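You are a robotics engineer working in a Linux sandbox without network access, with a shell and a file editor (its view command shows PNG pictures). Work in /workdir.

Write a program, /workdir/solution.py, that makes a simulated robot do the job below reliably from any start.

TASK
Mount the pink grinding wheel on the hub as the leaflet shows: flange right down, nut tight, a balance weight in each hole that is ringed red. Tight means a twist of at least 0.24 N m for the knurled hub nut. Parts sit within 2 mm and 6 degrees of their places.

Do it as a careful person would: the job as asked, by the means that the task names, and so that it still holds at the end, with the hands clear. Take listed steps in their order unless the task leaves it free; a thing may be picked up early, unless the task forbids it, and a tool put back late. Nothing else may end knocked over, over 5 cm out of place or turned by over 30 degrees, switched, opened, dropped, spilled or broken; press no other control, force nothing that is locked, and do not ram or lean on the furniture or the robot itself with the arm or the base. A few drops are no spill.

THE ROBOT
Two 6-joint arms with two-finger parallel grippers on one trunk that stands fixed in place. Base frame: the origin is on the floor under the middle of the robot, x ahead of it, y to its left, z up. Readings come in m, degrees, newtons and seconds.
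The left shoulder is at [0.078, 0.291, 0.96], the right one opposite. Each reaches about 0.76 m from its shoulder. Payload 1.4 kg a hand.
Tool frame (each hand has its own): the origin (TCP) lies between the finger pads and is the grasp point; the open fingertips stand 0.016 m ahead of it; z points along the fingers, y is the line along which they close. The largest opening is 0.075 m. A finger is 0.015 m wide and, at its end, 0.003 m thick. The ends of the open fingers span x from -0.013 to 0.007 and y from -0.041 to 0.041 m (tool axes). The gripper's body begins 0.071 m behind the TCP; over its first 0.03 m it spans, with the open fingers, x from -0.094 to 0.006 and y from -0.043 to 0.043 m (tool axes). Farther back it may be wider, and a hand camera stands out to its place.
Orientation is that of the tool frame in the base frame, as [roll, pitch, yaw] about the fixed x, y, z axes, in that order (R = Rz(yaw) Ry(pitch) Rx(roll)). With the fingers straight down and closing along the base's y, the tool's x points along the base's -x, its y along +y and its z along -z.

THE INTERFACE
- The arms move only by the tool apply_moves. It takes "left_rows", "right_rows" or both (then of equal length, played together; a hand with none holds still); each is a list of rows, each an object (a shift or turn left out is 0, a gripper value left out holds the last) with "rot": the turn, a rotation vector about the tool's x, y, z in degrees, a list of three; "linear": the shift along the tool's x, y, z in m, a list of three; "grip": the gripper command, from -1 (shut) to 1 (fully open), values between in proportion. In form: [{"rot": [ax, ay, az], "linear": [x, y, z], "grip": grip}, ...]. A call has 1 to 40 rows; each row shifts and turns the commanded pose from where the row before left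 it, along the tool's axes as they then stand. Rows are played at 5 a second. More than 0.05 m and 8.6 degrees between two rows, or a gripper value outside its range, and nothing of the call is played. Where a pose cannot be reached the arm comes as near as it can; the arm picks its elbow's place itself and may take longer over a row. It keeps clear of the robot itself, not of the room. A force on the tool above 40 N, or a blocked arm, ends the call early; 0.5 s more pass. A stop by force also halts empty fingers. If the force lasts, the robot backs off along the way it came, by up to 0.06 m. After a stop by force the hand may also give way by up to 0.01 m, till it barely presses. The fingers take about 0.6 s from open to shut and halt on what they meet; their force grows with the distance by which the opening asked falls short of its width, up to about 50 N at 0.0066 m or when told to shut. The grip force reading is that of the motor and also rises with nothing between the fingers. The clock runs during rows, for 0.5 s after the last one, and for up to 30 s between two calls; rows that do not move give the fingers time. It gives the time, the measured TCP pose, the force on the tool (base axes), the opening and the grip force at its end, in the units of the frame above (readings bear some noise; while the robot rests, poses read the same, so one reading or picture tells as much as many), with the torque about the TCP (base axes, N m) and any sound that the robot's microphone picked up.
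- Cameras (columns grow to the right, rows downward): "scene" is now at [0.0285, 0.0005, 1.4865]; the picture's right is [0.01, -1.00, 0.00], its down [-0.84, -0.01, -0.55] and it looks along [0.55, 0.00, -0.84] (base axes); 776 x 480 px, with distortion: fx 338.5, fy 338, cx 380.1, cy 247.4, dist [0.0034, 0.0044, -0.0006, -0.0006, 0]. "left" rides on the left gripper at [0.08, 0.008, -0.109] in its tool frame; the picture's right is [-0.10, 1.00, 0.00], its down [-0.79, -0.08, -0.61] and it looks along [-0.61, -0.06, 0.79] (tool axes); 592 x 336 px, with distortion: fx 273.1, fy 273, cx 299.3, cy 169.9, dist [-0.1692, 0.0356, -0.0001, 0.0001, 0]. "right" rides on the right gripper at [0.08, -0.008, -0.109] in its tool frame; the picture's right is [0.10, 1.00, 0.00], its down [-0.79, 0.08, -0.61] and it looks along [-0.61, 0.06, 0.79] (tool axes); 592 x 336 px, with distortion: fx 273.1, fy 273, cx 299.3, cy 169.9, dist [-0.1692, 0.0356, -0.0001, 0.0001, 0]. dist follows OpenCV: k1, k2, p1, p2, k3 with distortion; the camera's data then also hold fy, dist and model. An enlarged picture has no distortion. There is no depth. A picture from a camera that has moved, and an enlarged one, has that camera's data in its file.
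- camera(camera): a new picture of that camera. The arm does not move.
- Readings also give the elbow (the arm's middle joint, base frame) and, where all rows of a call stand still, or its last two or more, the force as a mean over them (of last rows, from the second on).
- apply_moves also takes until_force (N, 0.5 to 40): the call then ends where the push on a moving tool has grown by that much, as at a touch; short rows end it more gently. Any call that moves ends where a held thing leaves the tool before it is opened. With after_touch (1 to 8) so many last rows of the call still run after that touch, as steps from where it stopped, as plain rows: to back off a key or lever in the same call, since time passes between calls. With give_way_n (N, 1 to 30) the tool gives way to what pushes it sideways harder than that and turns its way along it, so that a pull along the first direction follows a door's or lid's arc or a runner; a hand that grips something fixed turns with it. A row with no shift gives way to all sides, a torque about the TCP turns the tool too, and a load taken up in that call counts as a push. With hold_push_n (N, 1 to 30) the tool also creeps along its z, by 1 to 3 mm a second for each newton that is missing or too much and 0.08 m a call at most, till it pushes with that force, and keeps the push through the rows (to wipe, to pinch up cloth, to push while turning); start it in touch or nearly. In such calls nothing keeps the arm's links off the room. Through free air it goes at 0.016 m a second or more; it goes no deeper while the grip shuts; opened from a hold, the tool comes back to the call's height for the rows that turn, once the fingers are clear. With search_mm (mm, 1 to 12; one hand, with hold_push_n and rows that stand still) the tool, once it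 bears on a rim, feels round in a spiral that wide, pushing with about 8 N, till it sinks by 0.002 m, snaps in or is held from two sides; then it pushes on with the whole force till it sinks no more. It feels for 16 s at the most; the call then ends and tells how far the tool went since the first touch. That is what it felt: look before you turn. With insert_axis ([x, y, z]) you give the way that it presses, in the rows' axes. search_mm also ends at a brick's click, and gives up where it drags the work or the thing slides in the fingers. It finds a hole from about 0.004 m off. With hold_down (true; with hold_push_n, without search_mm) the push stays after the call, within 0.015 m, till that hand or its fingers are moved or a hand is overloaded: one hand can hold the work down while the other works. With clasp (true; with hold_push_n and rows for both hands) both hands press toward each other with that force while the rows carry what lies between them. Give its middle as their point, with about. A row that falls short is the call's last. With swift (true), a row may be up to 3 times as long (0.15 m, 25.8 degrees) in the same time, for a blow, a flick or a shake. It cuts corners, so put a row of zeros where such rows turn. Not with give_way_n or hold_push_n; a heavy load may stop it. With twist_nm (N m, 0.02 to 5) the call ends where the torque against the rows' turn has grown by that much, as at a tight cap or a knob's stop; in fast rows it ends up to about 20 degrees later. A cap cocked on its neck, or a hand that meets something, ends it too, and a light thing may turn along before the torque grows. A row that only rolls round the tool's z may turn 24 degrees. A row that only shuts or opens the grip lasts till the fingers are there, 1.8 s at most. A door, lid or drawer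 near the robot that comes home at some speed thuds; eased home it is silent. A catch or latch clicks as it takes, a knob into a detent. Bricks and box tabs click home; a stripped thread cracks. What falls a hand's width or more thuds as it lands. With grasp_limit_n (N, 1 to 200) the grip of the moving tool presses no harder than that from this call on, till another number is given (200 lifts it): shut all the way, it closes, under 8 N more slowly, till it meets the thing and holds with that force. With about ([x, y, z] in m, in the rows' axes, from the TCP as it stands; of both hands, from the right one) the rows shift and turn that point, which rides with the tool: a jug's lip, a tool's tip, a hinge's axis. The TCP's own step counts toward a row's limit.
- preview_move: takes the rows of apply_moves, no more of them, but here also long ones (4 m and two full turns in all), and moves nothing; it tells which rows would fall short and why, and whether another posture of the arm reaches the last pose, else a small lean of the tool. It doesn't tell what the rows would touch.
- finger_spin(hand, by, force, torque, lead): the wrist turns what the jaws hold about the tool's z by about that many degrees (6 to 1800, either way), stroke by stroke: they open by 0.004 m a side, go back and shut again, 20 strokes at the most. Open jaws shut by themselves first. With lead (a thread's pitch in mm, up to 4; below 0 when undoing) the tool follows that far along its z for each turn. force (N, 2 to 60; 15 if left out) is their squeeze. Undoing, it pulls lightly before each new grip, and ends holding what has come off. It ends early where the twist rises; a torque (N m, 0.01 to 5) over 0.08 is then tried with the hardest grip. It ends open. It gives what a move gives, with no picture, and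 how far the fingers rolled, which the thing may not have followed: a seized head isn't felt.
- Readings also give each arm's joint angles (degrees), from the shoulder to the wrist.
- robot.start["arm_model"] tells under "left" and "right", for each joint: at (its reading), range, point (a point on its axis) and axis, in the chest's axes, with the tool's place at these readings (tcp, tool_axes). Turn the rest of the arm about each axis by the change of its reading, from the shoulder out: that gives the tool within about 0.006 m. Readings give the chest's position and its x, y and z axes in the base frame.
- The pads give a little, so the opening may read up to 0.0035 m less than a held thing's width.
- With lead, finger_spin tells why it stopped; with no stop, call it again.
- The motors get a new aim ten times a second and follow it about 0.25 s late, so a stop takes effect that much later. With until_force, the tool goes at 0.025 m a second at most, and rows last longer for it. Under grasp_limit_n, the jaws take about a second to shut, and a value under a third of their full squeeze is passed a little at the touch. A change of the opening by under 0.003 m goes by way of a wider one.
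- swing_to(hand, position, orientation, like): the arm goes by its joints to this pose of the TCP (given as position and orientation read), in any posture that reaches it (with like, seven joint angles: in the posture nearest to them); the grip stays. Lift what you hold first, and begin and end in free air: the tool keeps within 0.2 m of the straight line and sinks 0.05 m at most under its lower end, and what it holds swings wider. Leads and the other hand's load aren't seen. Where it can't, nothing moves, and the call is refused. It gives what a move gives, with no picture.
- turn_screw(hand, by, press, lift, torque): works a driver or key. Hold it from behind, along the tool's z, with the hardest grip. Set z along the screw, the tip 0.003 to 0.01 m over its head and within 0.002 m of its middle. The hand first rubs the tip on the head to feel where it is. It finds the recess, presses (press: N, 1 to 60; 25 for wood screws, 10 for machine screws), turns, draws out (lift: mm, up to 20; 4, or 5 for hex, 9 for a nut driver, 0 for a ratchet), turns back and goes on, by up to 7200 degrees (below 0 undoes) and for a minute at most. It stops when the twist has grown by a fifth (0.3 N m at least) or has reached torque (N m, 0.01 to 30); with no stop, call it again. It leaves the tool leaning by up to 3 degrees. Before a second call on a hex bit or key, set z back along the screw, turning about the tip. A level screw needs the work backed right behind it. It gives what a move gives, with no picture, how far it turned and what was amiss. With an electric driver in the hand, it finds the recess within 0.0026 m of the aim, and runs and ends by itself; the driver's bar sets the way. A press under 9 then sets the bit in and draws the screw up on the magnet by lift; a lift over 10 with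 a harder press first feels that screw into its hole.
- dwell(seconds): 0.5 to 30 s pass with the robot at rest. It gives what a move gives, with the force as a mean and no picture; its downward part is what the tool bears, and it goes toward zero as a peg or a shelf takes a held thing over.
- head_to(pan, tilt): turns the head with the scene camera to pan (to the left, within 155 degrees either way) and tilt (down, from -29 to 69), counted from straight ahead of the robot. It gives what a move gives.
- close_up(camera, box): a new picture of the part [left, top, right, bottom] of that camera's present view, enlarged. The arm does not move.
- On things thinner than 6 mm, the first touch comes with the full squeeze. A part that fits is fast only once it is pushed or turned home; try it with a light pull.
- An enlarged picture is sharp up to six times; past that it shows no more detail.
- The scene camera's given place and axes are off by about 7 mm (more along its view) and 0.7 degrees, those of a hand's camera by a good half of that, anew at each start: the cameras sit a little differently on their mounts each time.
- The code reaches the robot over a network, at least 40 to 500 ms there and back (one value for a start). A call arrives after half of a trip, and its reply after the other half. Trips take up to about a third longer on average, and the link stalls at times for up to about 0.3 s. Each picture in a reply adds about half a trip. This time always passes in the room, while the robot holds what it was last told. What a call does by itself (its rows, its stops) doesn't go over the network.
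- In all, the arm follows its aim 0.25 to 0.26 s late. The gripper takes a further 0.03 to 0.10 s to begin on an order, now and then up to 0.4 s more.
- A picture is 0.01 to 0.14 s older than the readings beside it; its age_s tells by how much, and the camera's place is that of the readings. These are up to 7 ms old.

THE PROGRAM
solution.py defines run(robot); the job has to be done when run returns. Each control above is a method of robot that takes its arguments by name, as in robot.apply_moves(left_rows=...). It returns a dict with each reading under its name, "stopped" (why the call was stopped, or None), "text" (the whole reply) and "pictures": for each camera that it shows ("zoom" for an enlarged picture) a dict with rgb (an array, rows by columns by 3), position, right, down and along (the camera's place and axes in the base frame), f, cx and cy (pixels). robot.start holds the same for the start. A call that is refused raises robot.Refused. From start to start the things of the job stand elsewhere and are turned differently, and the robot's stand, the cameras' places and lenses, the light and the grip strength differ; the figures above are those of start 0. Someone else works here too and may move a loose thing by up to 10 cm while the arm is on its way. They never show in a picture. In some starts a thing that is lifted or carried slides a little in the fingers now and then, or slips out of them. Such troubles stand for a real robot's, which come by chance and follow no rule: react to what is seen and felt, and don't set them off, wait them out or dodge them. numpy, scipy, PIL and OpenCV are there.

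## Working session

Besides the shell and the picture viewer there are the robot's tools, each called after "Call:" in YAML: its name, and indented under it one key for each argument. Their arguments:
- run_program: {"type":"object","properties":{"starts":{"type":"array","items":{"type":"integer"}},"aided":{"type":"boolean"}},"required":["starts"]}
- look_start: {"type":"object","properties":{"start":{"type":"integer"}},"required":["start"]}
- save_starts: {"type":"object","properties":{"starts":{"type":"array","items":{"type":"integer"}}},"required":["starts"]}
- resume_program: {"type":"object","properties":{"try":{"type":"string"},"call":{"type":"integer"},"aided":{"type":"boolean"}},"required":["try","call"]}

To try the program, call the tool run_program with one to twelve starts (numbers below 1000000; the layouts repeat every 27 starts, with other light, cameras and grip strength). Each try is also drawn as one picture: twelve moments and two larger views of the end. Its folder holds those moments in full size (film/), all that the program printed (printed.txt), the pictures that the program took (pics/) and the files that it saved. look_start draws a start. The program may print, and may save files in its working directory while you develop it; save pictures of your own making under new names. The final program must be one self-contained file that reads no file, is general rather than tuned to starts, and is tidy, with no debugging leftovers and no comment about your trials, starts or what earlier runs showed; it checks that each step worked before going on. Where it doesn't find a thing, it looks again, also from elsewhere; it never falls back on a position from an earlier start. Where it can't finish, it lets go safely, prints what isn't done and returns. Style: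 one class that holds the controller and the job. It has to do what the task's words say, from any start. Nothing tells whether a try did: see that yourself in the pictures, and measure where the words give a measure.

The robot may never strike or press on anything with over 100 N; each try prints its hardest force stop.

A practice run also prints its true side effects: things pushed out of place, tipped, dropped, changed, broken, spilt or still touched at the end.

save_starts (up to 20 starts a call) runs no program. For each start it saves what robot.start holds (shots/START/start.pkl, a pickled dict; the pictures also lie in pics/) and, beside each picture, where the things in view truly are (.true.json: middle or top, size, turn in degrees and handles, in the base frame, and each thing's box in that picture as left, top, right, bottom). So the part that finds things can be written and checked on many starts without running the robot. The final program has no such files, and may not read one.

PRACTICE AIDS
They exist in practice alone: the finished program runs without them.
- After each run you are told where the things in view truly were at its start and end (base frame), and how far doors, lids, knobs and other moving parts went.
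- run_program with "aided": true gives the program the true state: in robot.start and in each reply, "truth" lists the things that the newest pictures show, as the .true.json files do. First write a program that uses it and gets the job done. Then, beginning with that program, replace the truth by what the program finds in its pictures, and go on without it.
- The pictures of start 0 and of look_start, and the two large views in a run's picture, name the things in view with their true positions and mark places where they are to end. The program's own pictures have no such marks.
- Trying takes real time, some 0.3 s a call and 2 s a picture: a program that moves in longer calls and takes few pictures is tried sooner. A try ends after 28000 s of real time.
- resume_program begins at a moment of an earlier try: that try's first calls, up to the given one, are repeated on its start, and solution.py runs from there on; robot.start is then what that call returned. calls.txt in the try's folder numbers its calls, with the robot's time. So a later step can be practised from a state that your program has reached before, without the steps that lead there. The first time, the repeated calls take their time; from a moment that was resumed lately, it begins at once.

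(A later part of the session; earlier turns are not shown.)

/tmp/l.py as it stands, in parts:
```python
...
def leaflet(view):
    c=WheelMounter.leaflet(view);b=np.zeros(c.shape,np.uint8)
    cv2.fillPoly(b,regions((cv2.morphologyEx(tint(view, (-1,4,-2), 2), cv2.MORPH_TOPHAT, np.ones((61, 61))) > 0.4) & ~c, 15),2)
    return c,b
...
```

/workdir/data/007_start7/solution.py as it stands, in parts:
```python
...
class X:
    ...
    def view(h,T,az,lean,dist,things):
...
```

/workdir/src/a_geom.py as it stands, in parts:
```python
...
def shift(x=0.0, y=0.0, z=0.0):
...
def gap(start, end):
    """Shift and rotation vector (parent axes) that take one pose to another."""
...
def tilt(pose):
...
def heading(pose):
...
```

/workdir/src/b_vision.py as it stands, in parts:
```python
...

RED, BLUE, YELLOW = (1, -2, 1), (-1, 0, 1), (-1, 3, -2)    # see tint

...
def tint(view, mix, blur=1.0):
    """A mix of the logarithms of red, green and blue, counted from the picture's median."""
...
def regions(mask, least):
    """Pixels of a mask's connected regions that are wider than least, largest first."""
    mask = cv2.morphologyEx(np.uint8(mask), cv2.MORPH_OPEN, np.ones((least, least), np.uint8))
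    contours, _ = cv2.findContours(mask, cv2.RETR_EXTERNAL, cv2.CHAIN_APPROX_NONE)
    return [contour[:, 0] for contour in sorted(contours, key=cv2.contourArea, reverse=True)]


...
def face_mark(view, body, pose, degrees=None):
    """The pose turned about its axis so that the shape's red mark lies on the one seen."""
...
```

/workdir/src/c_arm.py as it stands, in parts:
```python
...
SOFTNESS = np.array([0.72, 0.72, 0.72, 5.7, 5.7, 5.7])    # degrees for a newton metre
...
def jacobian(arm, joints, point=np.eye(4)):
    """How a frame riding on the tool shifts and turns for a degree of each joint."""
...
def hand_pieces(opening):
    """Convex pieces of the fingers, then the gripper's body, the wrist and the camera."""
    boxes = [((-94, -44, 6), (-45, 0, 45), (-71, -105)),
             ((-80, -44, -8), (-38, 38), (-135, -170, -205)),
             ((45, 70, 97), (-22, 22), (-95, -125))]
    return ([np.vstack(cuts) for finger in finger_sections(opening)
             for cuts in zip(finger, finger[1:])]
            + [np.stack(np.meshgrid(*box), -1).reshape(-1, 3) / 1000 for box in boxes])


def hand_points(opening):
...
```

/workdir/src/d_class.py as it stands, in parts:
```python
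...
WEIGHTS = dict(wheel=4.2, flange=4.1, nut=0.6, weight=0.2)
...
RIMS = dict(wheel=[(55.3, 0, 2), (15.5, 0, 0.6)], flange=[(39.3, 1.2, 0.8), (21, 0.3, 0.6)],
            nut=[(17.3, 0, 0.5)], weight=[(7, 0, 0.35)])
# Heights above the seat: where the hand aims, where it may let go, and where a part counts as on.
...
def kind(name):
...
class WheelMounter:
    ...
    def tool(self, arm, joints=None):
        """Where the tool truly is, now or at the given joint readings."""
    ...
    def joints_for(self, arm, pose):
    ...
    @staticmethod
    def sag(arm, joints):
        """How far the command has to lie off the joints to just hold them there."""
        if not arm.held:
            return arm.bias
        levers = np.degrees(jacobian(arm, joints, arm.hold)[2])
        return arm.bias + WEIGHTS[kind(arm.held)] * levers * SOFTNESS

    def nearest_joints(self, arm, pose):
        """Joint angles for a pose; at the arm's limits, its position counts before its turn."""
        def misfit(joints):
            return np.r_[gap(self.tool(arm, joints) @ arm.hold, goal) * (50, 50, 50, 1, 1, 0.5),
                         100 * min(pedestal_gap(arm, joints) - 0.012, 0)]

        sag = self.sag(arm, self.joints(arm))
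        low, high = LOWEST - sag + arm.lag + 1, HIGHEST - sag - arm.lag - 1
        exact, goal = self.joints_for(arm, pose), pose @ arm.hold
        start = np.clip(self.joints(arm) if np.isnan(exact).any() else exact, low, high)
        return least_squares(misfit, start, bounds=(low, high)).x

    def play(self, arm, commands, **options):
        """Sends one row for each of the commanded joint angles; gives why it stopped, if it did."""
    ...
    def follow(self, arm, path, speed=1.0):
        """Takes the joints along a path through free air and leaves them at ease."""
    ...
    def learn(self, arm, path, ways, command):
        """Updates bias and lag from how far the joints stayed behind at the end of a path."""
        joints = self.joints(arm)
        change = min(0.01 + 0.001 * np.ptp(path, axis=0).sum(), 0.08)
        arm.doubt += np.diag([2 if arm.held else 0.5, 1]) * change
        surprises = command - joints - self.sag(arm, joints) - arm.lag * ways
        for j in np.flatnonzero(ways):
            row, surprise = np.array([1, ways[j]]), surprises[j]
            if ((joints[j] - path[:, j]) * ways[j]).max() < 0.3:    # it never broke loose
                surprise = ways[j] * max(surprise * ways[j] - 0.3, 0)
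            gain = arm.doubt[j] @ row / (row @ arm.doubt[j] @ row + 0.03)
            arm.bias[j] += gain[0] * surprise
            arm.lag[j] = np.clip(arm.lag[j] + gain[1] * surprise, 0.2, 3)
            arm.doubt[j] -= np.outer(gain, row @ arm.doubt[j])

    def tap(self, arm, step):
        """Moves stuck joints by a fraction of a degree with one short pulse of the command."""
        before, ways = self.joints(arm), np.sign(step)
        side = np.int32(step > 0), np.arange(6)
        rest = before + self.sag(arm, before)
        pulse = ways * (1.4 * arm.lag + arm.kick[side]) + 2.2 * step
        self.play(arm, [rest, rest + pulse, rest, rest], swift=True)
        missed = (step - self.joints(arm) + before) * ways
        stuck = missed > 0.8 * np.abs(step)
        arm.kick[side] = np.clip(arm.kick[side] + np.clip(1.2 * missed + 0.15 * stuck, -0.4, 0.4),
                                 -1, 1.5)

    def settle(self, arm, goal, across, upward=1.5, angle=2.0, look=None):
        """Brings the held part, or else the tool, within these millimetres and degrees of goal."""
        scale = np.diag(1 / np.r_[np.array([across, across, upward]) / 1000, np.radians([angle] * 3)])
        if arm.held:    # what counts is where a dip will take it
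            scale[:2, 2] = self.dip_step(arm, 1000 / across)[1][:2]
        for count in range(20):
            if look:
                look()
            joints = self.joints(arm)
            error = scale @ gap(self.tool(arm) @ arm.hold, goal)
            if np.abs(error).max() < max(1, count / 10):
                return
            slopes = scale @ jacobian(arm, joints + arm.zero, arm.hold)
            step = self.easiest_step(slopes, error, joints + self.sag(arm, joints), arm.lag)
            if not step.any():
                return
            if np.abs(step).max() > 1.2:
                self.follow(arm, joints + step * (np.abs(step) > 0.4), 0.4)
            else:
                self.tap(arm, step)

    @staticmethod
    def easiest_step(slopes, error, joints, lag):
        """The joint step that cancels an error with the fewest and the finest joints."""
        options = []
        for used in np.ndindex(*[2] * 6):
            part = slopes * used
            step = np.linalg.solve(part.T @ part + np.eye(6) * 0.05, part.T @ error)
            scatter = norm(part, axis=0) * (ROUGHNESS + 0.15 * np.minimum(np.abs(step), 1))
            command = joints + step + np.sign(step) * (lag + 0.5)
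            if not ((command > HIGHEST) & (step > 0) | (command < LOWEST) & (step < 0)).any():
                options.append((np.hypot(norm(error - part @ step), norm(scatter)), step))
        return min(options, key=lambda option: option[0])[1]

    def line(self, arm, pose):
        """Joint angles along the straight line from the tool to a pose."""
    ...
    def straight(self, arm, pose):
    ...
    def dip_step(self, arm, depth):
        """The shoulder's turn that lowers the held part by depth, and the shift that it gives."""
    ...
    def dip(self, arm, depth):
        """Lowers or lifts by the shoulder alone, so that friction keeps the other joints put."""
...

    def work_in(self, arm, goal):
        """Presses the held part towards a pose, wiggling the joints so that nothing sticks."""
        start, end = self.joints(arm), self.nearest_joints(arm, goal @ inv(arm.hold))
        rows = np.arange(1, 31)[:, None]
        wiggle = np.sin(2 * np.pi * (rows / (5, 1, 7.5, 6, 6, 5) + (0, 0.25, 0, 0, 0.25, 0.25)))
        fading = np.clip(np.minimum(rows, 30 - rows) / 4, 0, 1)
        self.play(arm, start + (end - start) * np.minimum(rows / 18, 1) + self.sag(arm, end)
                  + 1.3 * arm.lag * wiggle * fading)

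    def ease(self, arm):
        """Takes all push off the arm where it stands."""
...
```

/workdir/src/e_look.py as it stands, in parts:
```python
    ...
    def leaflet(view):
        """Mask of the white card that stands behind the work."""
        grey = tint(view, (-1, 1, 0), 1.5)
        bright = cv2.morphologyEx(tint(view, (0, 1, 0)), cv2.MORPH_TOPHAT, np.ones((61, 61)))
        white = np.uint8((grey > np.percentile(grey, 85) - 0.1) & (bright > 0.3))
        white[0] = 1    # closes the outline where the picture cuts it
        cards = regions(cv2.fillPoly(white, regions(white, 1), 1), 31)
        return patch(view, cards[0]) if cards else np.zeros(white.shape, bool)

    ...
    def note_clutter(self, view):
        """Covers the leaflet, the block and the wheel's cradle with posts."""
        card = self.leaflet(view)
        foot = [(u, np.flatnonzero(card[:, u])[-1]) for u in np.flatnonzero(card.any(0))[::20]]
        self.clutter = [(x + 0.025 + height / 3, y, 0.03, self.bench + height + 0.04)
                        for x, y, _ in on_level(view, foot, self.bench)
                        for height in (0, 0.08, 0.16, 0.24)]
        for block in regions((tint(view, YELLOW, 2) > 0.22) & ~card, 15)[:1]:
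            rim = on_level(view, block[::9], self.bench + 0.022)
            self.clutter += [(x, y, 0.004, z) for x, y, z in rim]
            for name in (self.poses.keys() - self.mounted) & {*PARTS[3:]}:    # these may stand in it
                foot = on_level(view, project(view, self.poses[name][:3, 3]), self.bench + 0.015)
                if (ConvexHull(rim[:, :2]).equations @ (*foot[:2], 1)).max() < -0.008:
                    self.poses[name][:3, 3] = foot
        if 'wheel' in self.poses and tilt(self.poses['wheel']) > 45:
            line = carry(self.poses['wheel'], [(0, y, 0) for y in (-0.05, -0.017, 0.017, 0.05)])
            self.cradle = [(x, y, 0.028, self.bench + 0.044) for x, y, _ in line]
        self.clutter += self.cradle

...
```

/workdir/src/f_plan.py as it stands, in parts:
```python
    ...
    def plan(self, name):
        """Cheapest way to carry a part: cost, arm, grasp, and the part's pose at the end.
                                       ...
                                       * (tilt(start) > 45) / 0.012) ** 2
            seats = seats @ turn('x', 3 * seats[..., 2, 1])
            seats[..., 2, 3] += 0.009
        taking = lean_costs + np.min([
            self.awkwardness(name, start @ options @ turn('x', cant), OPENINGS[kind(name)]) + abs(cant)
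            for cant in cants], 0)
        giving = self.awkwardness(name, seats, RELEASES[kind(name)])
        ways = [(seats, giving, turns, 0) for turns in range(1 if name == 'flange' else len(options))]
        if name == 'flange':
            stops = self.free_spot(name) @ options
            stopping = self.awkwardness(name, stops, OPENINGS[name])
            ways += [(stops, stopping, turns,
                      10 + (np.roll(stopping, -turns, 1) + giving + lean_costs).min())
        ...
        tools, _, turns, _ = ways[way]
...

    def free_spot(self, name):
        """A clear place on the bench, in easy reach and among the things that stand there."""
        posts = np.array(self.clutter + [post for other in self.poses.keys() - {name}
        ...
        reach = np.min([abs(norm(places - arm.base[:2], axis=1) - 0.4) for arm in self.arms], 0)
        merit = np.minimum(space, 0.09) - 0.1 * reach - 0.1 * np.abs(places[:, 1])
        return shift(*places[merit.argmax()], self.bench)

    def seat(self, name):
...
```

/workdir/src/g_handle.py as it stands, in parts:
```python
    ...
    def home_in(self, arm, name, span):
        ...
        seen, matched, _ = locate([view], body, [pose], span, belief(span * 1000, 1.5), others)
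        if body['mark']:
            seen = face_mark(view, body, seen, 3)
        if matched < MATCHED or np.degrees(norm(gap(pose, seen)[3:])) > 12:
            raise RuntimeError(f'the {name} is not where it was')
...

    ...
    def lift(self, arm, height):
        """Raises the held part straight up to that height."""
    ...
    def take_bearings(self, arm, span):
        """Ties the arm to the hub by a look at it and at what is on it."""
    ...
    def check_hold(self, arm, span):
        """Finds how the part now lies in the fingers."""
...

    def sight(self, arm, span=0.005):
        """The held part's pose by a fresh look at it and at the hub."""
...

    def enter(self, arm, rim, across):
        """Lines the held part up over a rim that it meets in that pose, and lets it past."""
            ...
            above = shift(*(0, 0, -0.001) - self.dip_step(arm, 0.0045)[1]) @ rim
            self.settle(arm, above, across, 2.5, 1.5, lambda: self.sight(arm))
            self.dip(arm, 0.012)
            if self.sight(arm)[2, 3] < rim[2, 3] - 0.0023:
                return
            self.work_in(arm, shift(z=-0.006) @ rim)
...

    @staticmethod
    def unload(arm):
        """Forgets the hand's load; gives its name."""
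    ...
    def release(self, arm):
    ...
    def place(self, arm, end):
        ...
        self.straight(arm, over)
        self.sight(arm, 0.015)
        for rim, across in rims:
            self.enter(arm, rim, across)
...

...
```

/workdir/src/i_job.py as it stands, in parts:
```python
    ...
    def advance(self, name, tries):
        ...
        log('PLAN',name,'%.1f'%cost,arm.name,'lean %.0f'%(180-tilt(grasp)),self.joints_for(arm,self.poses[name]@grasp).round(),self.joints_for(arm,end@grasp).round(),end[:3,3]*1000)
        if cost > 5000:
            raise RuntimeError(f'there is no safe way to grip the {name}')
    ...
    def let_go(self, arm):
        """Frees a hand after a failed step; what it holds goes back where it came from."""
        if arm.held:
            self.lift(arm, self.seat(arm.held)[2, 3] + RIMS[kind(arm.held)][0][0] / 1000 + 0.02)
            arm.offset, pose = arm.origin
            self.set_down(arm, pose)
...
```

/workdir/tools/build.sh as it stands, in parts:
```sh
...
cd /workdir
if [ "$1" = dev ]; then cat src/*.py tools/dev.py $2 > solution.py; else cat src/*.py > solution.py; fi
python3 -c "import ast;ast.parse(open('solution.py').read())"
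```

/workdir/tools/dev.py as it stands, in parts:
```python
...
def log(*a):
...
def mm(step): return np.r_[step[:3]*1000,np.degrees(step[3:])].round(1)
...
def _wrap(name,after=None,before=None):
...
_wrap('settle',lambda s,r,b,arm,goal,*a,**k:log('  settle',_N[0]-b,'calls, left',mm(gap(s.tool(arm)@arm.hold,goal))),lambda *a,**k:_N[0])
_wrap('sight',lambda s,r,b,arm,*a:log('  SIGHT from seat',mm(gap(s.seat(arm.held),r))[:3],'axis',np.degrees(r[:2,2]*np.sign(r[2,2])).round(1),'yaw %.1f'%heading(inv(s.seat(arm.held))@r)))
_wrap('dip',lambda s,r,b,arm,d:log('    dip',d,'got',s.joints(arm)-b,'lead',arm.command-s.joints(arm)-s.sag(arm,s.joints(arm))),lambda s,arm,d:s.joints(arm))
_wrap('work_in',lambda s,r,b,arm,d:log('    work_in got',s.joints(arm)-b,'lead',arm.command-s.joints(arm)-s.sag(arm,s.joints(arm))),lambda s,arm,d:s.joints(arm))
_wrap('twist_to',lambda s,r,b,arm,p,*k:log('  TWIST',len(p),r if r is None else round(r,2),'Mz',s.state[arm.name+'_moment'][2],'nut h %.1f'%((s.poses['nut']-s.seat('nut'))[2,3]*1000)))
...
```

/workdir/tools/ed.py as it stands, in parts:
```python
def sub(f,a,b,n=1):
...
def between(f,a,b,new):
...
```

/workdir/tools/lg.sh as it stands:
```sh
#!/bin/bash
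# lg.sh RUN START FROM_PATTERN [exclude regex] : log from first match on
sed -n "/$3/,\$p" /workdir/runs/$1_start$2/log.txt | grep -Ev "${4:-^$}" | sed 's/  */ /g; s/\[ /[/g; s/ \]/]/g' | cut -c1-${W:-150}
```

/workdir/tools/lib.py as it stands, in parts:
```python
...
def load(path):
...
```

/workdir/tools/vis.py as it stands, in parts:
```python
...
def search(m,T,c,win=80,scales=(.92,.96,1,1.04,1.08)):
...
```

View /tmp/a.png

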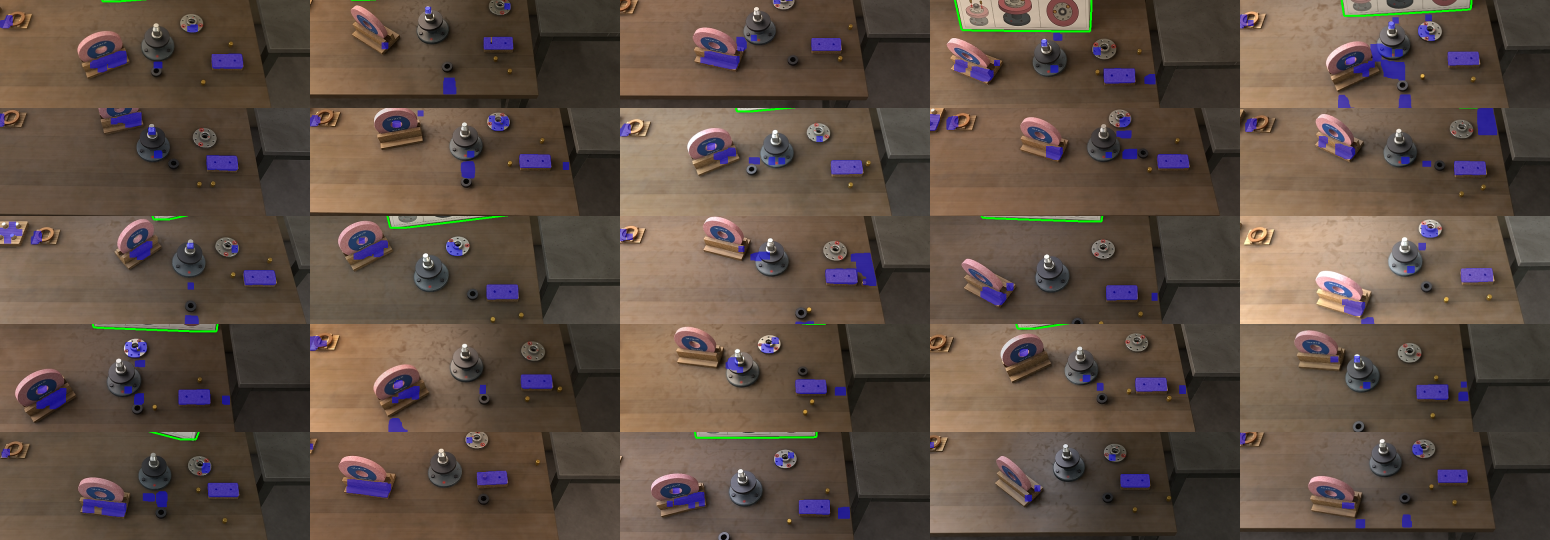

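```bash
cd /workdir; python3 - <<'E'
s=open('/tmp/l.py').read()
s=s.replace("(cv2.morphologyEx(tint(view, (-1,4,-2), 2), cv2.MORPH_TOPHAT, np.ones((61, 61))) > 0.4)","(np.log((cv2.GaussianBlur(view['rgb'],(0,0),2)+10.)/(cv2.medianBlur(view['rgb'],101)+10.))@(-1,3.5,-2) > 0.28)")
open('/tmp/l.py','w').write(s)
E
python3 /tmp/l.py; python3 -c "
import json
for t in json.load(open('shots/21/pics/000_scene.true.json'))['things']: print(t)" | cut -c1-220
```

```text
{'name': 'pink grinding wheel', 'centre': [0.461, 0.319, 0.814], 'size': [0.124, 0.124, 0.016], 'yaw': -98.0, 'tilt': 90, 'foot_top_z': [0.752, 0.876], 'box': [236, 202, 297, 243]}
{'name': 'wheel flange', 'centre': [0.63, 0.003, 0.751], 'size': [0.076, 0.076, 0.022], 'yaw': 175.0, 'tilt': 0, 'foot_top_z': [0.74, 0.762], 'box': [411, 191, 443, 218]}
{'name': 'balance weight', 'centre': [0.471, -0.022, 0.766], 'size': [0.012, 0.012, 0.023], 'yaw': -85.0, 'tilt': 0, 'foot_top_z': [0.754, 0.777], 'box': [428, 254, 435, 262]}
{'name': 'balance weight', 'centre': [0.533, -0.187, 0.751], 'size': [0.012, 0.012, 0.023], 'yaw': -96.0, 'tilt': 0, 'foot_top_z': [0.74, 0.763]}
{'name': 'knurled hub nut', 'centre': [0.407, -0.018, 0.748], 'size': [0.031, 0.031, 0.016], 'yaw': -31.0, 'tilt': 0, 'foot_top_z': [0.74, 0.756], 'box': [416, 281, 433, 297]}
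{'name': 'small beech block', 'centre': [0.473, -0.044, 0.751], 'size': [0.09, 0.044, 0.022], 'yaw': -85.0, 'tilt': 0, 'foot_top_z': [0.74, 0.762], 'box': [418, 251, 459, 276]}
{'name': 'wheel cradle', 'centre': [0.461, 0.319, 0.762], 'size': [0.13, 0.08, 0.044], 'yaw': -98.0, 'tilt': 0, 'foot_top_z': [0.74, 0.784], 'box': [237, 229, 309, 267]}
```

View /tmp/a.png

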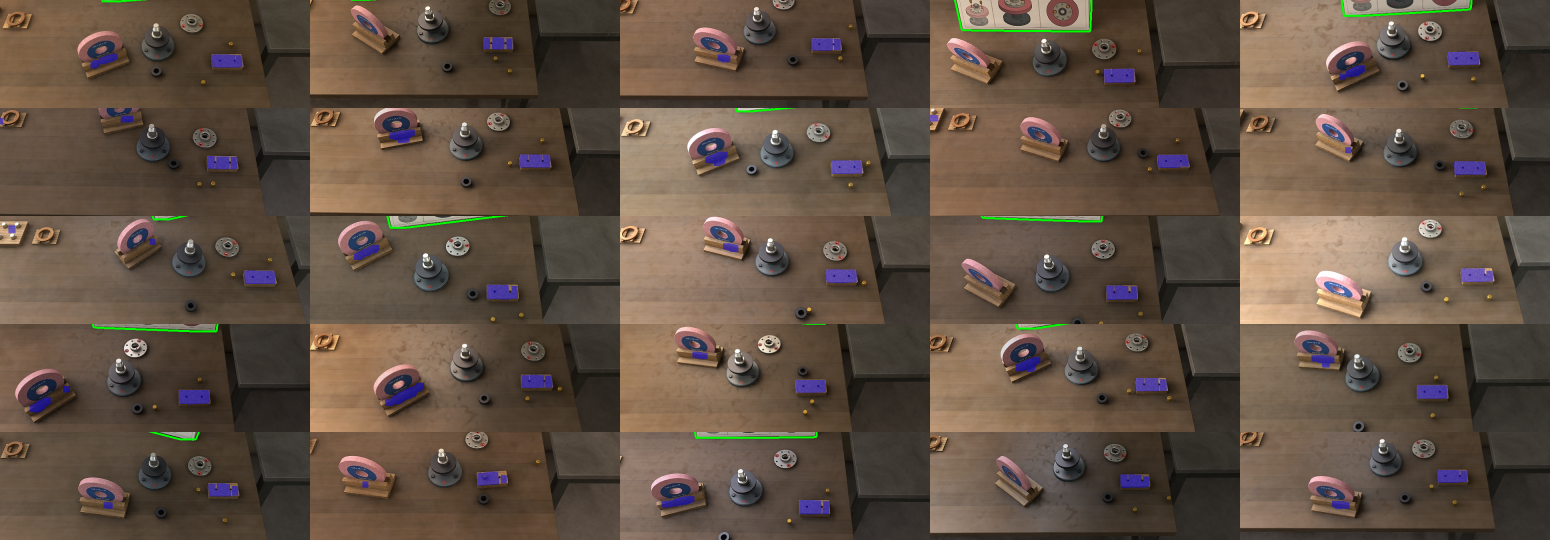

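```bash
cd /workdir; W=140 tools/lg.sh 038 2 "PLAN flange" "tap|fit (nut|weight|hub|wheel)" | grep -v "follow r 1\|fit flange q 0.[5-9]" | head -42
```

```text
[83 t132.8] PLAN flange 4621.7 left lean 45 [-34. 88. 27. 32. -32. 138.] [-44. 79. 47. 22. -32. 137.] [605.7 -66.98 739.65]
[83 t132.8] PICK ['left', 'flange', 0.015]
[84 t138.1] grip (0.075,) 0.075 0.1
[85 t147.2] follow l 3 [-37. 83. 26. 39. -35. 116.] err [-0.42 -1.26 0.83 -1.5 -0.37 0.09] bias [0.2 -0.4 -0.5 0.8 0.1 -0.6] lag [0.3 2.4 1.
[87 t149.1] grip (0.052,) 0.052 0.0
[88 t151.6] follow l 1 [-37. 85. 25. 38. -35. 116.] err [-0.16 0.49 -1.99 0.67 0.2 -0.42] bias [0.2 -0.5 0.3 0.6 -0. -0.4] lag [0.3 2.2 2.4 
[94 t158.9] follow l 1 [-38. 85. 28. 38. -35. 116.] err [-0.16 0.34 1.32 -0.46 -0.17 0.47] bias [0.2 -0.5 0. 0.7 -0. -0.4] lag [0.3 2.2 2. 0
[97 t161.1] settle 9 calls, left [2.5 0.4 -2.1 -0.3 -0.7 -0.2]
[98 t164.3] follow l 1 [-35. 85. 32. 29. -31. 116.] err [-0.46 -1.36 -0.12 3.01 -1.17 0.59] bias [0.4 -0.2 0. 0. 0.3 -0.6] lag [0.5 2.9 2. 2
[100 t167.1] follow l 1 [-35. 83. 35. 24. -32. 116.] err [-0.05 -1.14 -0.76 1.75 -0.66 -0.07] bias [0.4 -0.2 0.2 -0.4 0.3 -0.6] lag [0.5 2.9
[102 t169.6] follow l 1 [-35. 85. 33. 23. -33. 116.] err [-0.03 -0.58 -1.92 1.12 -0.7 -0.1] bias [0.4 -0.1 0.2 -0.6 0.3 -0.6] lag [0.5 3. 2.
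[104 t172.3] follow l 1 [-35. 85. 32. 23. -32. 116.] err [-0.39 -1.02 -0.7 0.46 -1.42 0.07] bias [0.4 0.1 0.2 -0.6 0.6 -0.6] lag [0.5 3. 2.3
[106 t175.1] follow l 1 [-35. 85. 31. 24. -32. 116.] err [-0.39 -0.89 -0.97 0.65 -1.22 0.05] bias [0.4 0.3 0.2 -0.6 0.8 -0.6] lag [0.6 3. 2.
[108 t177.5] follow l 1 [-35. 84. 35. 21. -33. 117.] err [-0.21 -1.55 -0.48 1.43 -0.69 0.43] bias [0.4 0.3 0.3 -0.9 0.8 -0.6] lag [0.6 3. 2.
[110 t180.4] follow l 1 [-35. 84. 34. 21. -32. 117.] err [-0.41 -0.79 -1.29 0.2 -1.29 0.31] bias [0.4 0.5 0.3 -0.9 1.1 -0.6] lag [0.6 3. 2.6
[112 t183.2] follow l 1 [-35. 85. 33. 21. -32. 117.] err [-0.37 -1.02 -0.94 0.02 -1.07 0.09] bias [0.4 0.7 0.3 -0.9 1.2 -0.6] lag [0.6 3. 2.
[114 t185.9] follow l 1 [-35. 86. 31. 19. -32. 118.] err [-0.08 -0.71 -1.69 -0.88 -0.33 0.52] bias [0.4 0.8 0.3 -0.7 1.2 -0.6] lag [0.6 3. 2
[116 t188.6] follow l 1 [-35. 85. 34. 17. -32. 118.] err [0.1 -1.54 0.09 -2.23 -0.21 0.27] bias [0.4 0.8 0.3 -0.7 1.3 -0.6] lag [0.6 3. 2.5 
[118 t191.2] follow l 1 [-35. 83. 37. 15. -30. 118.] err [-0.13 -1.47 -0.21 -2.16 0.82 0.02] bias [0.5 0.8 0.4 -0.7 1.1 -0.6] lag [0.7 3. 2.
[120 t194.4] follow l 1 [-35. 84. 36. 16. -30. 118.] err [-0.02 -0.78 -0.94 -2.38 0.01 0.03] bias [0.5 1. 0.4 0.3 1.1 -0.6] lag [0.7 3. 2.6 
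[122 t197.1] follow l 1 [-35. 82. 39. 14. -30. 118.] err [-0.01 -1.14 -0.42 -2.16 0.02 -0.01] bias [0.5 1. 0.4 0.3 1.1 -0.6] lag [0.7 3. 2.8
[124 t200.2] follow l 1 [-35. 83. 38. 15. -30. 118.] err [0. -0.66 -1.35 -1.89 -0.05 -0.04] bias [0.5 1.2 0.4 0.9 1.1 -0.6] lag [0.7 3. 2.8 
[126 t203.0] follow l 1 [-35. 84. 36. 16. -30. 118.] err [0. -0.46 -1.67 -1.69 0.02 0.06] bias [0.5 1.2 0.4 1.2 1.1 -0.6] lag [0.7 3. 2.8 3.
[128 t205.7] follow l 1 [-35. 83. 38. 15. -30. 118.] err [0.03 -0.96 -0.6 -2.39 0.07 -0.12] bias [0.5 1.2 0.6 1.6 1.1 -0.6] lag [0.7 3. 3. 3
[130 t208.6] follow l 1 [-35. 83. 37. 16. -30. 118.] err [-0.02 -0.77 -1.11 -1.56 -0.04 0.01] bias [0.5 1.4 0.6 1.9 1.1 -0.6] lag [0.7 3. 3.
[132 t211.5] follow l 1 [-35. 84. 35. 17. -30. 118.] err [0.01 -0.49 -1.69 -1.22 0.05 -0.07] bias [0.5 1.5 0.6 2.1 1.1 -0.6] lag [0.7 3. 3. 
[134 t214.0] follow l 1 [-35. 83. 38. 16. -30. 118.] err [0. -1.17 -0.31 -1.79 0.03 0.] bias [0.5 1.5 0.7 2.1 1.1 -0.6] lag [0.7 3. 3. 3. 2.
[136 t216.9] follow l 1 [-35. 83. 36. 17. -30. 118.] err [-0.03 -0.7 -1.54 -0.43 -0. 0.04] bias [0.5 1.7 0.7 2.2 1.1 -0.6] lag [0.7 3. 3. 3.
[138 t219.9] follow l 1 [-35. 84. 35. 18. -32. 118.] err [-0.28 -0.97 -1.17 -0.45 -0.74 -0.28] bias [0.5 1.8 0.7 2.3 1.4 -0.6] lag [0.7 3. 3
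[138 t219.9] settle 40 calls, left [-4.9 5.8 -21.3 1.2 5.8 0.5]
[139 t221.4] grip (0,) 0.0001 41.3
[139 t221.4] PROBLEM the fingers missed the flange
[140 t222.8] grip (0.015099999999999999,) 0.0146 0.1
[141 t226.2] follow l 1 [-37. 75. 54. 13. -33. 115.] err [0.31 1.09 1.77 -0.76 -0.43 -0.16] bias [0.3 1.3 0.2 2.6 1.5 -0.5] lag [0.9 3. 2. 2
[141 t226.2] SURVEY []
[143 t236.1] follow l 3 [50. -2. 85. 84. 3. -1.] err [0.26 2.5 -0.25 3.82 2.63 -0.72] bias [0.2 0.5 0.3 1.3 0.4 -0.3] lag [0.7 1.7 1.9 0.6 0
[147 t237.3] fit flange q 0.43 d [-26.7 -4.7 5.7 -0.1 0.2 1.3] at [526.4 95.7 843.] tilt 0.2
[147 t237.3] INSPECT flange q 0.24 aside 0.4 height -7.6 tilt 3.2 yaw 2.2
[151 t237.3] PLAN flange 2537.2 left lean 50 [-36. 84. 40. 22. -38. 135.] [-46. 91. 23. 34. -40. 130.] [610.87 -67. 739.65]
[151 t237.3] PICK ['left', 'flange', 0.02]
[152 t242.5] grip (0.075,) 0.0751 0.0
[154 t252.5] follow l 3 [-40. 86. 26. 42. -42. 118.] err [-0.68 1.41 -0.92 0.15 0.26 0.38] bias [0.5 0.1 0.6 1.2 0.3 -0.5] lag [0.4 0.9 1.4 
```

```bash
cd /workdir; python3 - <<'E'
exec(open('tools/ed.py').read())
# regions fill holes
sub('src/b_vision.py','''    """Pixels of a mask's connected regions that are wider than least, largest first."""
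    mask = cv2.morphologyEx(np.uint8(mask), cv2.MORPH_OPEN, np.ones((least, least), np.uint8))
    contours, _ = cv2.findContours(mask, cv2.RETR_EXTERNAL, cv2.CHAIN_APPROX_NONE)
    return [contour[:, 0] for contour in sorted(contours, key=cv2.contourArea, reverse=True)]
''','''    """Outlines of a mask's regions that are wider than least (holes filled), largest first."""
    def outlines(image):
        return cv2.findContours(image, cv2.RETR_EXTERNAL, cv2.CHAIN_APPROX_NONE)[0]

    filled = cv2.fillPoly(np.uint8(mask), outlines(np.uint8(mask)), 1)
    wide = cv2.morphologyEx(filled, cv2.MORPH_OPEN, np.ones((least, least)))
    return [line[:, 0] for line in sorted(outlines(wide), key=cv2.contourArea, reverse=True)]
''')
sub('src/e_look.py','''        white = np.uint8((grey > np.percentile(grey, 85) - 0.1) & (bright > 0.3))
        white[0] = 1    # closes the outline where the picture cuts it
        cards = regions(cv2.fillPoly(white, regions(white, 1), 1), 31)
''','''        white = (grey > np.percentile(grey, 85) - 0.1) & (bright > 0.3)
        white[0] = True    # closes the outline where the picture cuts it
        cards = regions(white, 31)
''')
sub('src/e_look.py','''        for block in regions((tint(view, YELLOW, 2) > 0.22) & ~card, 15)[:1]:
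''','''        wood = tint(view, WOOD, 2) - tint(dict(rgb=cv2.medianBlur(view['rgb'], 101)), WOOD)
        for block in regions((wood - np.median(wood) > 0.26) & ~card, 15)[:4]:
''')
sub('src/b_vision.py','RED, BLUE, YELLOW = (1, -2, 1), (-1, 0, 1), (-1, 3, -2)','RED, BLUE, YELLOW, WOOD = (1, -2, 1), (-1, 0, 1), (-1, 3, -2), (-1, 3.5, -2)')
# camera cube
sub('src/c_arm.py','''             ((-80, -44, -8), (-38, 38), (-135, -170, -205)),
             ((45, 70, 97), (-22, 22), (-95, -125))]
''','''             ((-80, -44, -8), (-38, 38), (-135, -170, -205))]
    camera = [(x, y, z) for x, z in ((103, -124), (90, -104), (45, -115), (45, -135), (85, -138))
              for y in (-21, 21)]
''')
sub('src/c_arm.py','''            + [np.stack(np.meshgrid(*box), -1).reshape(-1, 3) / 1000 for box in boxes])
''','''            + [np.stack(np.meshgrid(*box), -1).reshape(-1, 3) / 1000 for box in boxes]
            + [np.array(camera) / 1000])
''')
# stopovers
sub('src/f_plan.py','''        if name == 'flange':
            stops = self.free_spot(name) @ options
''','''        for spot in self.free_spots(name) if name == 'flange' else ():
            stops = spot @ options
''')
sub('src/f_plan.py','''    def free_spot(self, name):
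        """A clear place on the bench, in easy reach and among the things that stand there."""''','''    def free_spots(self, name):
        """Clear places on the bench, in easy reach and among the things that stand there."""''')
sub('src/f_plan.py','''        merit = np.minimum(space, 0.09) - 0.1 * reach - 0.1 * np.abs(places[:, 1])
        return shift(*places[merit.argmax()], self.bench)
''','''        merit = np.minimum(space, 0.075) - 0.1 * reach - 0.1 * np.abs(places[:, 1])
        places = places[np.argsort(-merit)][space[np.argsort(-merit)] > 0.05]
        for _ in range(4):
            if len(places):
                yield shift(*places[0], self.bench)
                places = places[norm(places - places[0], axis=1) > 0.09]
''')
E
cat > /tmp/t.py <<'E'
exec(open('tools/lib.py').read())
import time
for s in (1,2,8,17,20,21,24,26):
    m=load(f'data/plan/s{s}.pkl');m.poses['wheel']=m.seat('wheel');m.mounted=['wheel']
    for k in range(3):
        t=time.time();c,a,G,E=m.plan('flange')
        print(s,'c %.1f'%c,a.name,'lean %.0f'%(180-tilt(G)),m.joints_for(a,m.poses['flange']@G).round(),m.joints_for(a,E@G).round(),E[:3,3],'%.1fs'%(time.time()-t))
        if E[2,3]>m.bench+.03: break
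        m.poses['flange']=E
E
python3 /tmp/t.py
```

```text
1 c 12.4 right lean 40 [24. 71. 47. 23. 11. 12.] [ 39.  36. 119. -14. -10. -12.] [0.41 0.01 0.74] 0.6s
1 c 0.7 left lean 20 [-38.  44.  93.  27.  12.  24.] [-17.  53.  58.  53.  -6. -27.] [0.56 0.16 0.81] 0.8s
2 c 50.0 right lean 55 [29. 85. 29. 12.  4.  1.] [ 49.  47. 109. -29.  16.  10.] [0.44 0.08 0.74] 0.4s
2 c 1.0 left lean 20 [-32.  43.  95.  27. -13. -47.] [-21.  55.  55.  50.   7.  14.] [0.55 0.1  0.82] 0.5s
8 c 14.4 right lean 40 [ 18.  70.  47.  31. -24. -28.] [54. 67. 52. 54. 38. 77.] [0.44 0.08 0.74] 0.6s
8 c 1.9 left lean 25 [-36.  41.  96.  37. -25. -83.] [-32.  54.  54.  53.  18.  45.] [ 0.52 -0.01  0.82] 0.6s
17 c 16.7 left lean 40 [-29.  74.  39.  42. -32. -51.] [-36.  28. 134. -23.   7.   7.] [0.37 0.05 0.73] 0.7s
17 c 1.2 left lean 20 [-39.  35. 110.  15.  -7. -23.] [-16.  44.  72.  55.  19.  65.] [0.49 0.15 0.81] 0.8s
20 c 10.9 right lean 15 [23. 64. 53. 48.  4. 29.] [ 39.  34. 112.  21. -10. -26.] [ 0.35 -0.06  0.73] 0.6s
20 c 0.7 left lean 20 [-50.  46.  89.  28.   7.  22.] [-30.  52.  60.  51.  -9. -24.] [0.51 0.05 0.81] 0.7s
21 c 12.9 right lean 40 [28. 71. 47. 19. -4. -3.] [ 14.  26. 133. -18. -20. -25.] [ 0.43 -0.16  0.76] 0.6s
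21 c 1.1 left lean 30 [-51.  67.  50.  32.   9.  18.] [-30.  37.  88.  30. -21. -37.] [0.5  0.11 0.84] 0.8s
24 c 557.0 right lean 30 [25. 72. 42. 36.  3.  5.] [ 42.  53.  77.  34. -27. -60.] [0.39 0.07 0.73] 0.7s
24 c 545.8 left lean 30 [-29.  36. 111.  15.  25.  58.] [-27.  51.  62.  47. -25. -52.] [0.55 0.1  0.8 ] 0.8s
26 c 4.8 left lean 45 [-36.  75.  39.  28. -28. -32.] [-13.  47.  75.  32.  39.  54.] [0.55 0.08 0.82] 0.6s
```

```bash
cd /workdir; cat > tools/dips.py <<'E'
import glob,re,sys,numpy as np
num=lambda s:np.array([float(x) for x in re.findall(r'-?\d+\.?\d*',s)])
for d in sorted(sum([glob.glob(f'/workdir/runs/{r}_start*') for r in sys.argv[2:]],[])):
    L=[l for l in open(d+'/log.txt') if re.search('PLAN|SIGHT|dip |work_in',l)];part=None;out=[]
    S=lambda l:num(l.split('seat')[1])[:5]
    f=lambda v:'%.1f/%.1f'%(np.hypot(*v[:2]),v[2])
    for i,l in enumerate(L):
        if 'PLAN' in l: part=l.split('PLAN')[1]
        if sys.argv[1] in part and 'dip ' in l and i+1<len(L) and 'SIGHT' in L[i+1] and 'SIGHT' in L[i-1]:
            o=('R' if 'right' in part else 'L')+f(S(L[i-1]))+'>'+f(S(L[i+1]))
            k=i+2
            while k+1<len(L) and 'work_in' in L[k] and 'SIGHT' in L[k+1]: o+='W'+f(S(L[k+1]));k+=2
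            out.append(o)
    if out: print(d.split('start')[-1],' '.join(out))
E
python3 tools/dips.py weight 035 036 038
```

```text
16 L1.4/12.5>0.2/5.5W1.3/-0.8 R0.7/10.1>0.9/1.0
18 L1.4/11.6>0.2/5.6W1.0/-0.6 R1.1/10.3>0.9/5.5W1.8/-0.7
0 R0.9/10.1>0.4/6.1W1.5/-0.5 L1.4/11.7>0.3/5.4W0.8/-0.7
1 L1.1/10.8>0.6/5.4W1.3/-0.5 L1.1/11.6>0.4/5.6W1.1/-0.7
10 L1.2/10.6>0.8/5.5W1.3/-0.7 R2.0/8.0>1.2/-0.2
11 L1.8/11.8>0.1/5.0W0.4/-0.8 L1.6/11.2>0.4/0.3
13 L1.2/11.3>0.5/1.9 L1.1/10.2>0.4/5.1W0.8/-0.0
14 L1.2/11.3>0.5/2.0 R8.0/18.2>1.3/-0.1
3 L1.5/12.0>0.4/5.3W3.6/2.7 L1.4/11.3>1.0/0.6
5 R0.7/12.1>1.0/1.6 L1.5/11.2>0.6/5.5W0.9/-0.8
12 L1.0/11.0>0.6/0.8 R1.5/12.3>0.1/5.8W1.7/5.7 R1.3/10.8>0.3/6.0W1.3/-0.4
15 L1.8/11.9>0.2/5.0W4.4/3.8 L1.4/11.9>0.4/1.7
17 L0.9/11.1>0.7/6.1W1.3/0.9 L1.1/10.2>0.7/0.4
19 L0.8/10.2>0.1/5.0W0.8/-1.1 L1.6/12.3>0.4/5.4W0.4/-0.6
21 R0.4/9.5>0.7/5.4W1.3/-0.5 L1.3/11.7>0.2/6.3W0.9/-0.6
23 L1.5/11.5>0.2/5.4W0.5/-0.7 L1.4/10.9>0.4/5.3W0.7/0.7
4 R1.0/10.8>4.6/6.9W14.3/-0.5 R1.5/11.8>3.3/8.1W13.9/16.8 R4.6/13.5>4.7/14.1 R2.4/8.9>3.6/7.3 R2.2/9.2>2.9/8.1 R4.4/7.6>4.4/7.0 L1.2/11.1>0.6/2.7 R6.7/17.3>2.9/8.3 R0.2/9.2>4.0/7.9W9.2/10.6 R0.8/8.4>1.5/7.7 R2.0/8.6>2.3/7.7 R0.7/9.7>2.9/8.2W5.0/1.9
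6 L1.0/12.3>0.4/5.4W1.0/-0.8 R1.1/12.4>0.4/6.1W9.5/7.2 R1.0/10.6>0.8/6.0W1.3/-0.3
7 L1.4/11.3>0.5/5.1W1.2/-0.8 R0.9/11.9>0.4/6.2W1.4/-0.5
9 L1.1/12.1>0.4/5.7W1.0/-0.7 R0.6/8.8>0.9/5.5W1.5/-0.5
```

```bash
cd /workdir; python3 - <<'E'
exec(open('tools/ed.py').read())
f='src/d_class.py'
between(f,'    def sag(arm, joints):','    def nearest_joints','''    def sag(arm, joints, push=0):
        """How far the command has to lie off the joints to hold them there, pushing down so hard."""
        if not arm.held:
            return arm.bias
        levers = np.degrees(jacobian(arm, joints, arm.hold)[2])
        return arm.bias + (WEIGHTS[kind(arm.held)] - push) * levers * SOFTNESS

''')
sub(f,'arm.bias[j] += gain[0] * surprise','arm.bias[j] = np.clip(arm.bias[j] + gain[0] * surprise, -1.3, 1.3)')
sub(f,'''        self.play(arm, [rest, rest + pulse, rest, rest], swift=True)
''','''        parts = [pulse * group for group in np.repeat(np.eye(2), 3, 1)]    # the wrist goes last
        self.play(arm, [rest] + [rest + on * part for part in parts if part.any() for on in (1, 0, 0)],
                  swift=True)
''')
sub(f,'''                                 -1, 1.5)''','''                                 -1, 2.5)''')
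between(f,'        for count in range(20):','    @staticmethod\n    def easiest_step','''        for count in range(20):
            if look:
                look()
            joints, weighting = self.joints(arm), scale / max(1, count / 10)
            error = weighting @ gap(self.tool(arm) @ arm.hold, goal)
            slopes = weighting @ jacobian(arm, joints + arm.zero, arm.hold)
            step = self.easiest_step(slopes, error, joints + self.sag(arm, joints), arm.lag)
            if np.abs(error).max() < 1 or not step.any():
                break
            if np.abs(step).max() > 1.2:
                self.follow(arm, joints + step * (np.abs(step) > 0.4), 0.4)
            else:
                self.tap(arm, step)
        if np.abs(error[:3]).max() > 4:
            raise RuntimeError(f'the {arm.name} hand does not get into place')

''')
sub(f,'''                options.append((np.hypot(norm(error - part @ step), norm(scatter)), step))
''','''                left = np.abs(error - part @ step)
                options.append((np.hypot(norm(left), norm(scatter)) + 4 * max(left.max() - 1, 0), step))
''')
sub(f,'''    def work_in(self, arm, goal):
''','''    def work_in(self, arm, goal, push=0):
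''')
sub(f,'np.minimum(rows / 18, 1) + self.sag(arm, end)\n','np.minimum(rows / 18, 1) + self.sag(arm, end, push)\n')
sub(f,"weight=[(7, 0, 0.35)]","weight=[(7, 0, 0.45)]")
f='src/g_handle.py'
sub(f,'''        if body['mark']:
            seen = face_mark(view, body, seen, 3)
''','''        ray = (view['pose'] - seen)[:3, 3]
        if body['mark'] and ray[2] > 0.5 * norm(ray):    # the mark shows from above only
            seen = face_mark(view, body, seen, 3)
''')
between(f,'    def sight(self','    @staticmethod\n    def unload','''    def sight(self, arm):
        """The held part's pose by a fresh look at it, and at the hub unless it hides that."""
        with suppress(RuntimeError):
            self.take_bearings(arm, 0.005)
        self.check_hold(arm, 0.005)
        return self.tool(arm) @ arm.hold

    def enter(self, arm, rim, across):
        """Lines the held part up over a rim that it meets in that pose, and lets it past."""
        def past():
            away = (self.sight(arm) - rim)[:3, 3] * 1000
            return away[2] < -2.3 and norm(away[:2]) < 4 + 5 * across

        for _ in range(5):
            above = shift(*(0, 0, -0.001) - self.dip_step(arm, 0.0045)[1]) @ rim
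            self.settle(arm, above, across, 2.5, 1.5, lambda: self.sight(arm))
            self.dip(arm, 0.012)
            if past():
                return
            self.work_in(arm, self.tool(arm) @ arm.hold, 2.5)
            if past():
                return self.ease(arm)
            self.straight(arm, shift(z=0.012) @ self.tool(arm))
        raise RuntimeError(f'the {arm.held} does not go on')

''')
f='src/i_job.py'
sub(f,'cost > 5000','cost > 1500')
sub(f,'''        """Frees a hand after a failed step; what it holds goes back where it came from."""
        if arm.held:
            self.lift(arm, self.seat(arm.held)[2, 3] + RIMS[kind(arm.held)][0][0] / 1000 + 0.02)
''','''        """Frees a hand after a failed step; its load stays on the hub or goes back where it was."""
        if arm.held:
            rim = shift(z=RIMS[kind(arm.held)][0][0] / 1000) @ self.seat(arm.held)
            if self.is_past(arm, rim):
                return self.release(arm)
            self.lift(arm, rim[2, 3] + 0.02)
''')
f='src/g_handle.py'
sub(f,'''        def past():
            away = (self.sight(arm) - rim)[:3, 3] * 1000
            return away[2] < -2.3 and norm(away[:2]) < 4 + 5 * across

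''','')
sub(f,'''    def enter(self''','''    def is_past(self, arm, rim):
        away = (self.tool(arm) @ arm.hold - rim)[:3, 3] * 1000
        return away[2] < -2.3 and norm(away[:2]) < 4 + 5 * RIMS[kind(arm.held)][0][2]

    def enter(self''')
sub(f,'''            if past():
                return
''','''            self.sight(arm)
            if self.is_past(arm, rim):
                return
''')
sub(f,'''            if past():
''','''            self.sight(arm)
            if self.is_past(arm, rim):
''')
sub(f,'''        """The held part's pose by a fresh look at it, and at the hub unless it hides that."""''','''        """Takes a fresh look at the held part, and at the hub unless the part hides it."""''')
sub(f,'''        self.check_hold(arm, 0.005)
        return self.tool(arm) @ arm.hold
''','''        self.check_hold(arm, 0.005)
''')
sub(f,'''        self.sight(arm, 0.015)
''','''        self.take_bearings(arm, 0.015)
        self.check_hold(arm, 0.015)
''')
sub('tools/dev.py','''_wrap('sight',lambda s,r,b,arm,*a:log('  SIGHT from seat',mm(gap(s.seat(arm.held),r))[:3],'axis',np.degrees(r[:2,2]*np.sign(r[2,2])).round(1),'yaw %.1f'%heading(inv(s.seat(arm.held))@r)))''','''def _sight(s,r,b,arm):
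    r=s.tool(arm)@arm.hold;S=s.seat(arm.held);log('  SIGHT from seat',mm(gap(S,r))[:3],'axis',np.degrees(r[:2,2]*np.sign(r[2,2])-S[:2,2]).round(1),'yaw %.1f'%heading(inv(S)@r))
_wrap('sight',_sight)''')
sub('tools/dev.py',"lambda s,r,b,arm,d:log('    work_in got'","lambda s,r,b,arm,*d:log('    work_in',d[1:],'got'")
sub('tools/dev.py',"""s.sag(arm,s.joints(arm))),lambda s,arm,d:s.joints(arm))
_wrap('twist_to'""","""s.sag(arm,s.joints(arm))),lambda s,arm,*d:s.joints(arm))
_wrap('twist_to'""")
E
tools/build.sh dev; W=150 tools/lg.sh 038 4 "PLAN second" "tap|fit " | grep -n "PLAN\|PROBLEM\|TEXT" | cut -c1-170 | head -24
```

```text
1:[1360 t1887.0] PLAN second weight 30.5 right lean 80 [24. 56. 73. 40. -8. 98.] [21. 62. 65. 14. -77. -58.] [520.11 32.75 824.3]
5:[1363 t1896.5] PROBLEM the second weight is not where it was
10:[1370 t1903.7] PLAN second weight 32.7 right lean 80 [24. 56. 73. 40. -8. 97.] [21. 62. 65. 13. -77. -57.] [520.1 32.74 824.3]
57:[1490 t2036.9] TEXT apply_moves ['stopped in row 15 (right hand): the force on the tool passed its limit at 40 N (the readings are from after the stop
59:[1493 t2043.2] PROBLEM the right camera does not find the hub
72:[1509 t2086.0] PLAN second weight 30.1 right lean 80 [25. 52. 81. 35. -8. 101.] [21. 62. 65. 14. -77. -58.] [520.11 32.75 824.3]
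122:[1634 t2224.2] TEXT apply_moves ['stopped in row 25 (right hand): the force on the tool passed its limit at 40 N (the readings are from after the stop
125:[1639 t2231.8] TEXT apply_moves ['stopped in row 7 (right hand): the force on the tool passed its limit at 40 N (the readings are from after the stop)
126:[1641 t2236.9] TEXT apply_moves ['stopped in row 6 (right hand): the force on the tool passed its limit at 40 N (the readings are from after the stop)
127:[1642 t2239.9] PROBLEM the right arm was stopped in row 6 (right hand): the force on the tool passed its limit at 40 N (the readings are from after th
140:[1658 t2282.6] PLAN second weight 35.5 right lean 80 [25. 53. 80. 36. -8. 101.] [21. 62. 64. 15. -77. -58.] [520.18 32.82 824.3]
189:[1778 t2418.4] TEXT apply_moves ['stopped in row 30 (right hand): the force on the tool passed its limit at 40 N (the readings are from after the stop
191:[1781 t2427.1] PROBLEM the right camera does not find the hub
205:[1798 t2471.6] PLAN second weight 45.7 right lean 80 [25. 53. 80. 36. -9. 99.] [21. 62. 64. 15. -77. -58.] [520.17 32.8 824.3]
245:[1918 t2600.9] TEXT apply_moves ['stopped in row 15 (right hand): the force on the tool passed its limit at 40 N (the readings are from after the stop
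247:[1921 t2607.6] PROBLEM the right camera does not find the hub
262:[1939 t2657.9] PLAN second weight 31.7 right lean 80 [25. 54. 79. 37. -9. 99.] [21. 62. 63. 16. -77. -59.] [520.23 32.86 824.3]
312:[2066 t2804.7] TEXT apply_moves ['stopped in row 12 (right hand): the force on the tool passed its limit at 40 N (the readings are from after the stop
313:[2068 t2808.8] TEXT apply_moves ['stopped in row 15 (right hand): the force on the tool passed its limit at 40 N (the readings are from after the stop
314:[2069 t2813.3] PROBLEM the right arm was stopped in row 15 (right hand): the force on the tool passed its limit at 40 N (the readings are from after t
316:[2071 t2814.6] TEXT apply_moves ['stopped in row 7 (right hand): the force on the tool passed its limit at 40 N (the readings are from after the stop)
317:[2073 t2818.0] TEXT apply_moves ['stopped in row 15 (right hand): the force on the tool passed its limit at 40 N (the readings are from after the stop
318:[2074 t2822.6] PROBLEM the right arm was stopped in row 15 (right hand): the force on the tool passed its limit at 40 N (the readings are from after t
320:[2076 t2823.9] TEXT apply_moves ['stopped in row 8 (right hand): the force on the tool passed its limit at 40 N (the readings are from after the stop)
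```

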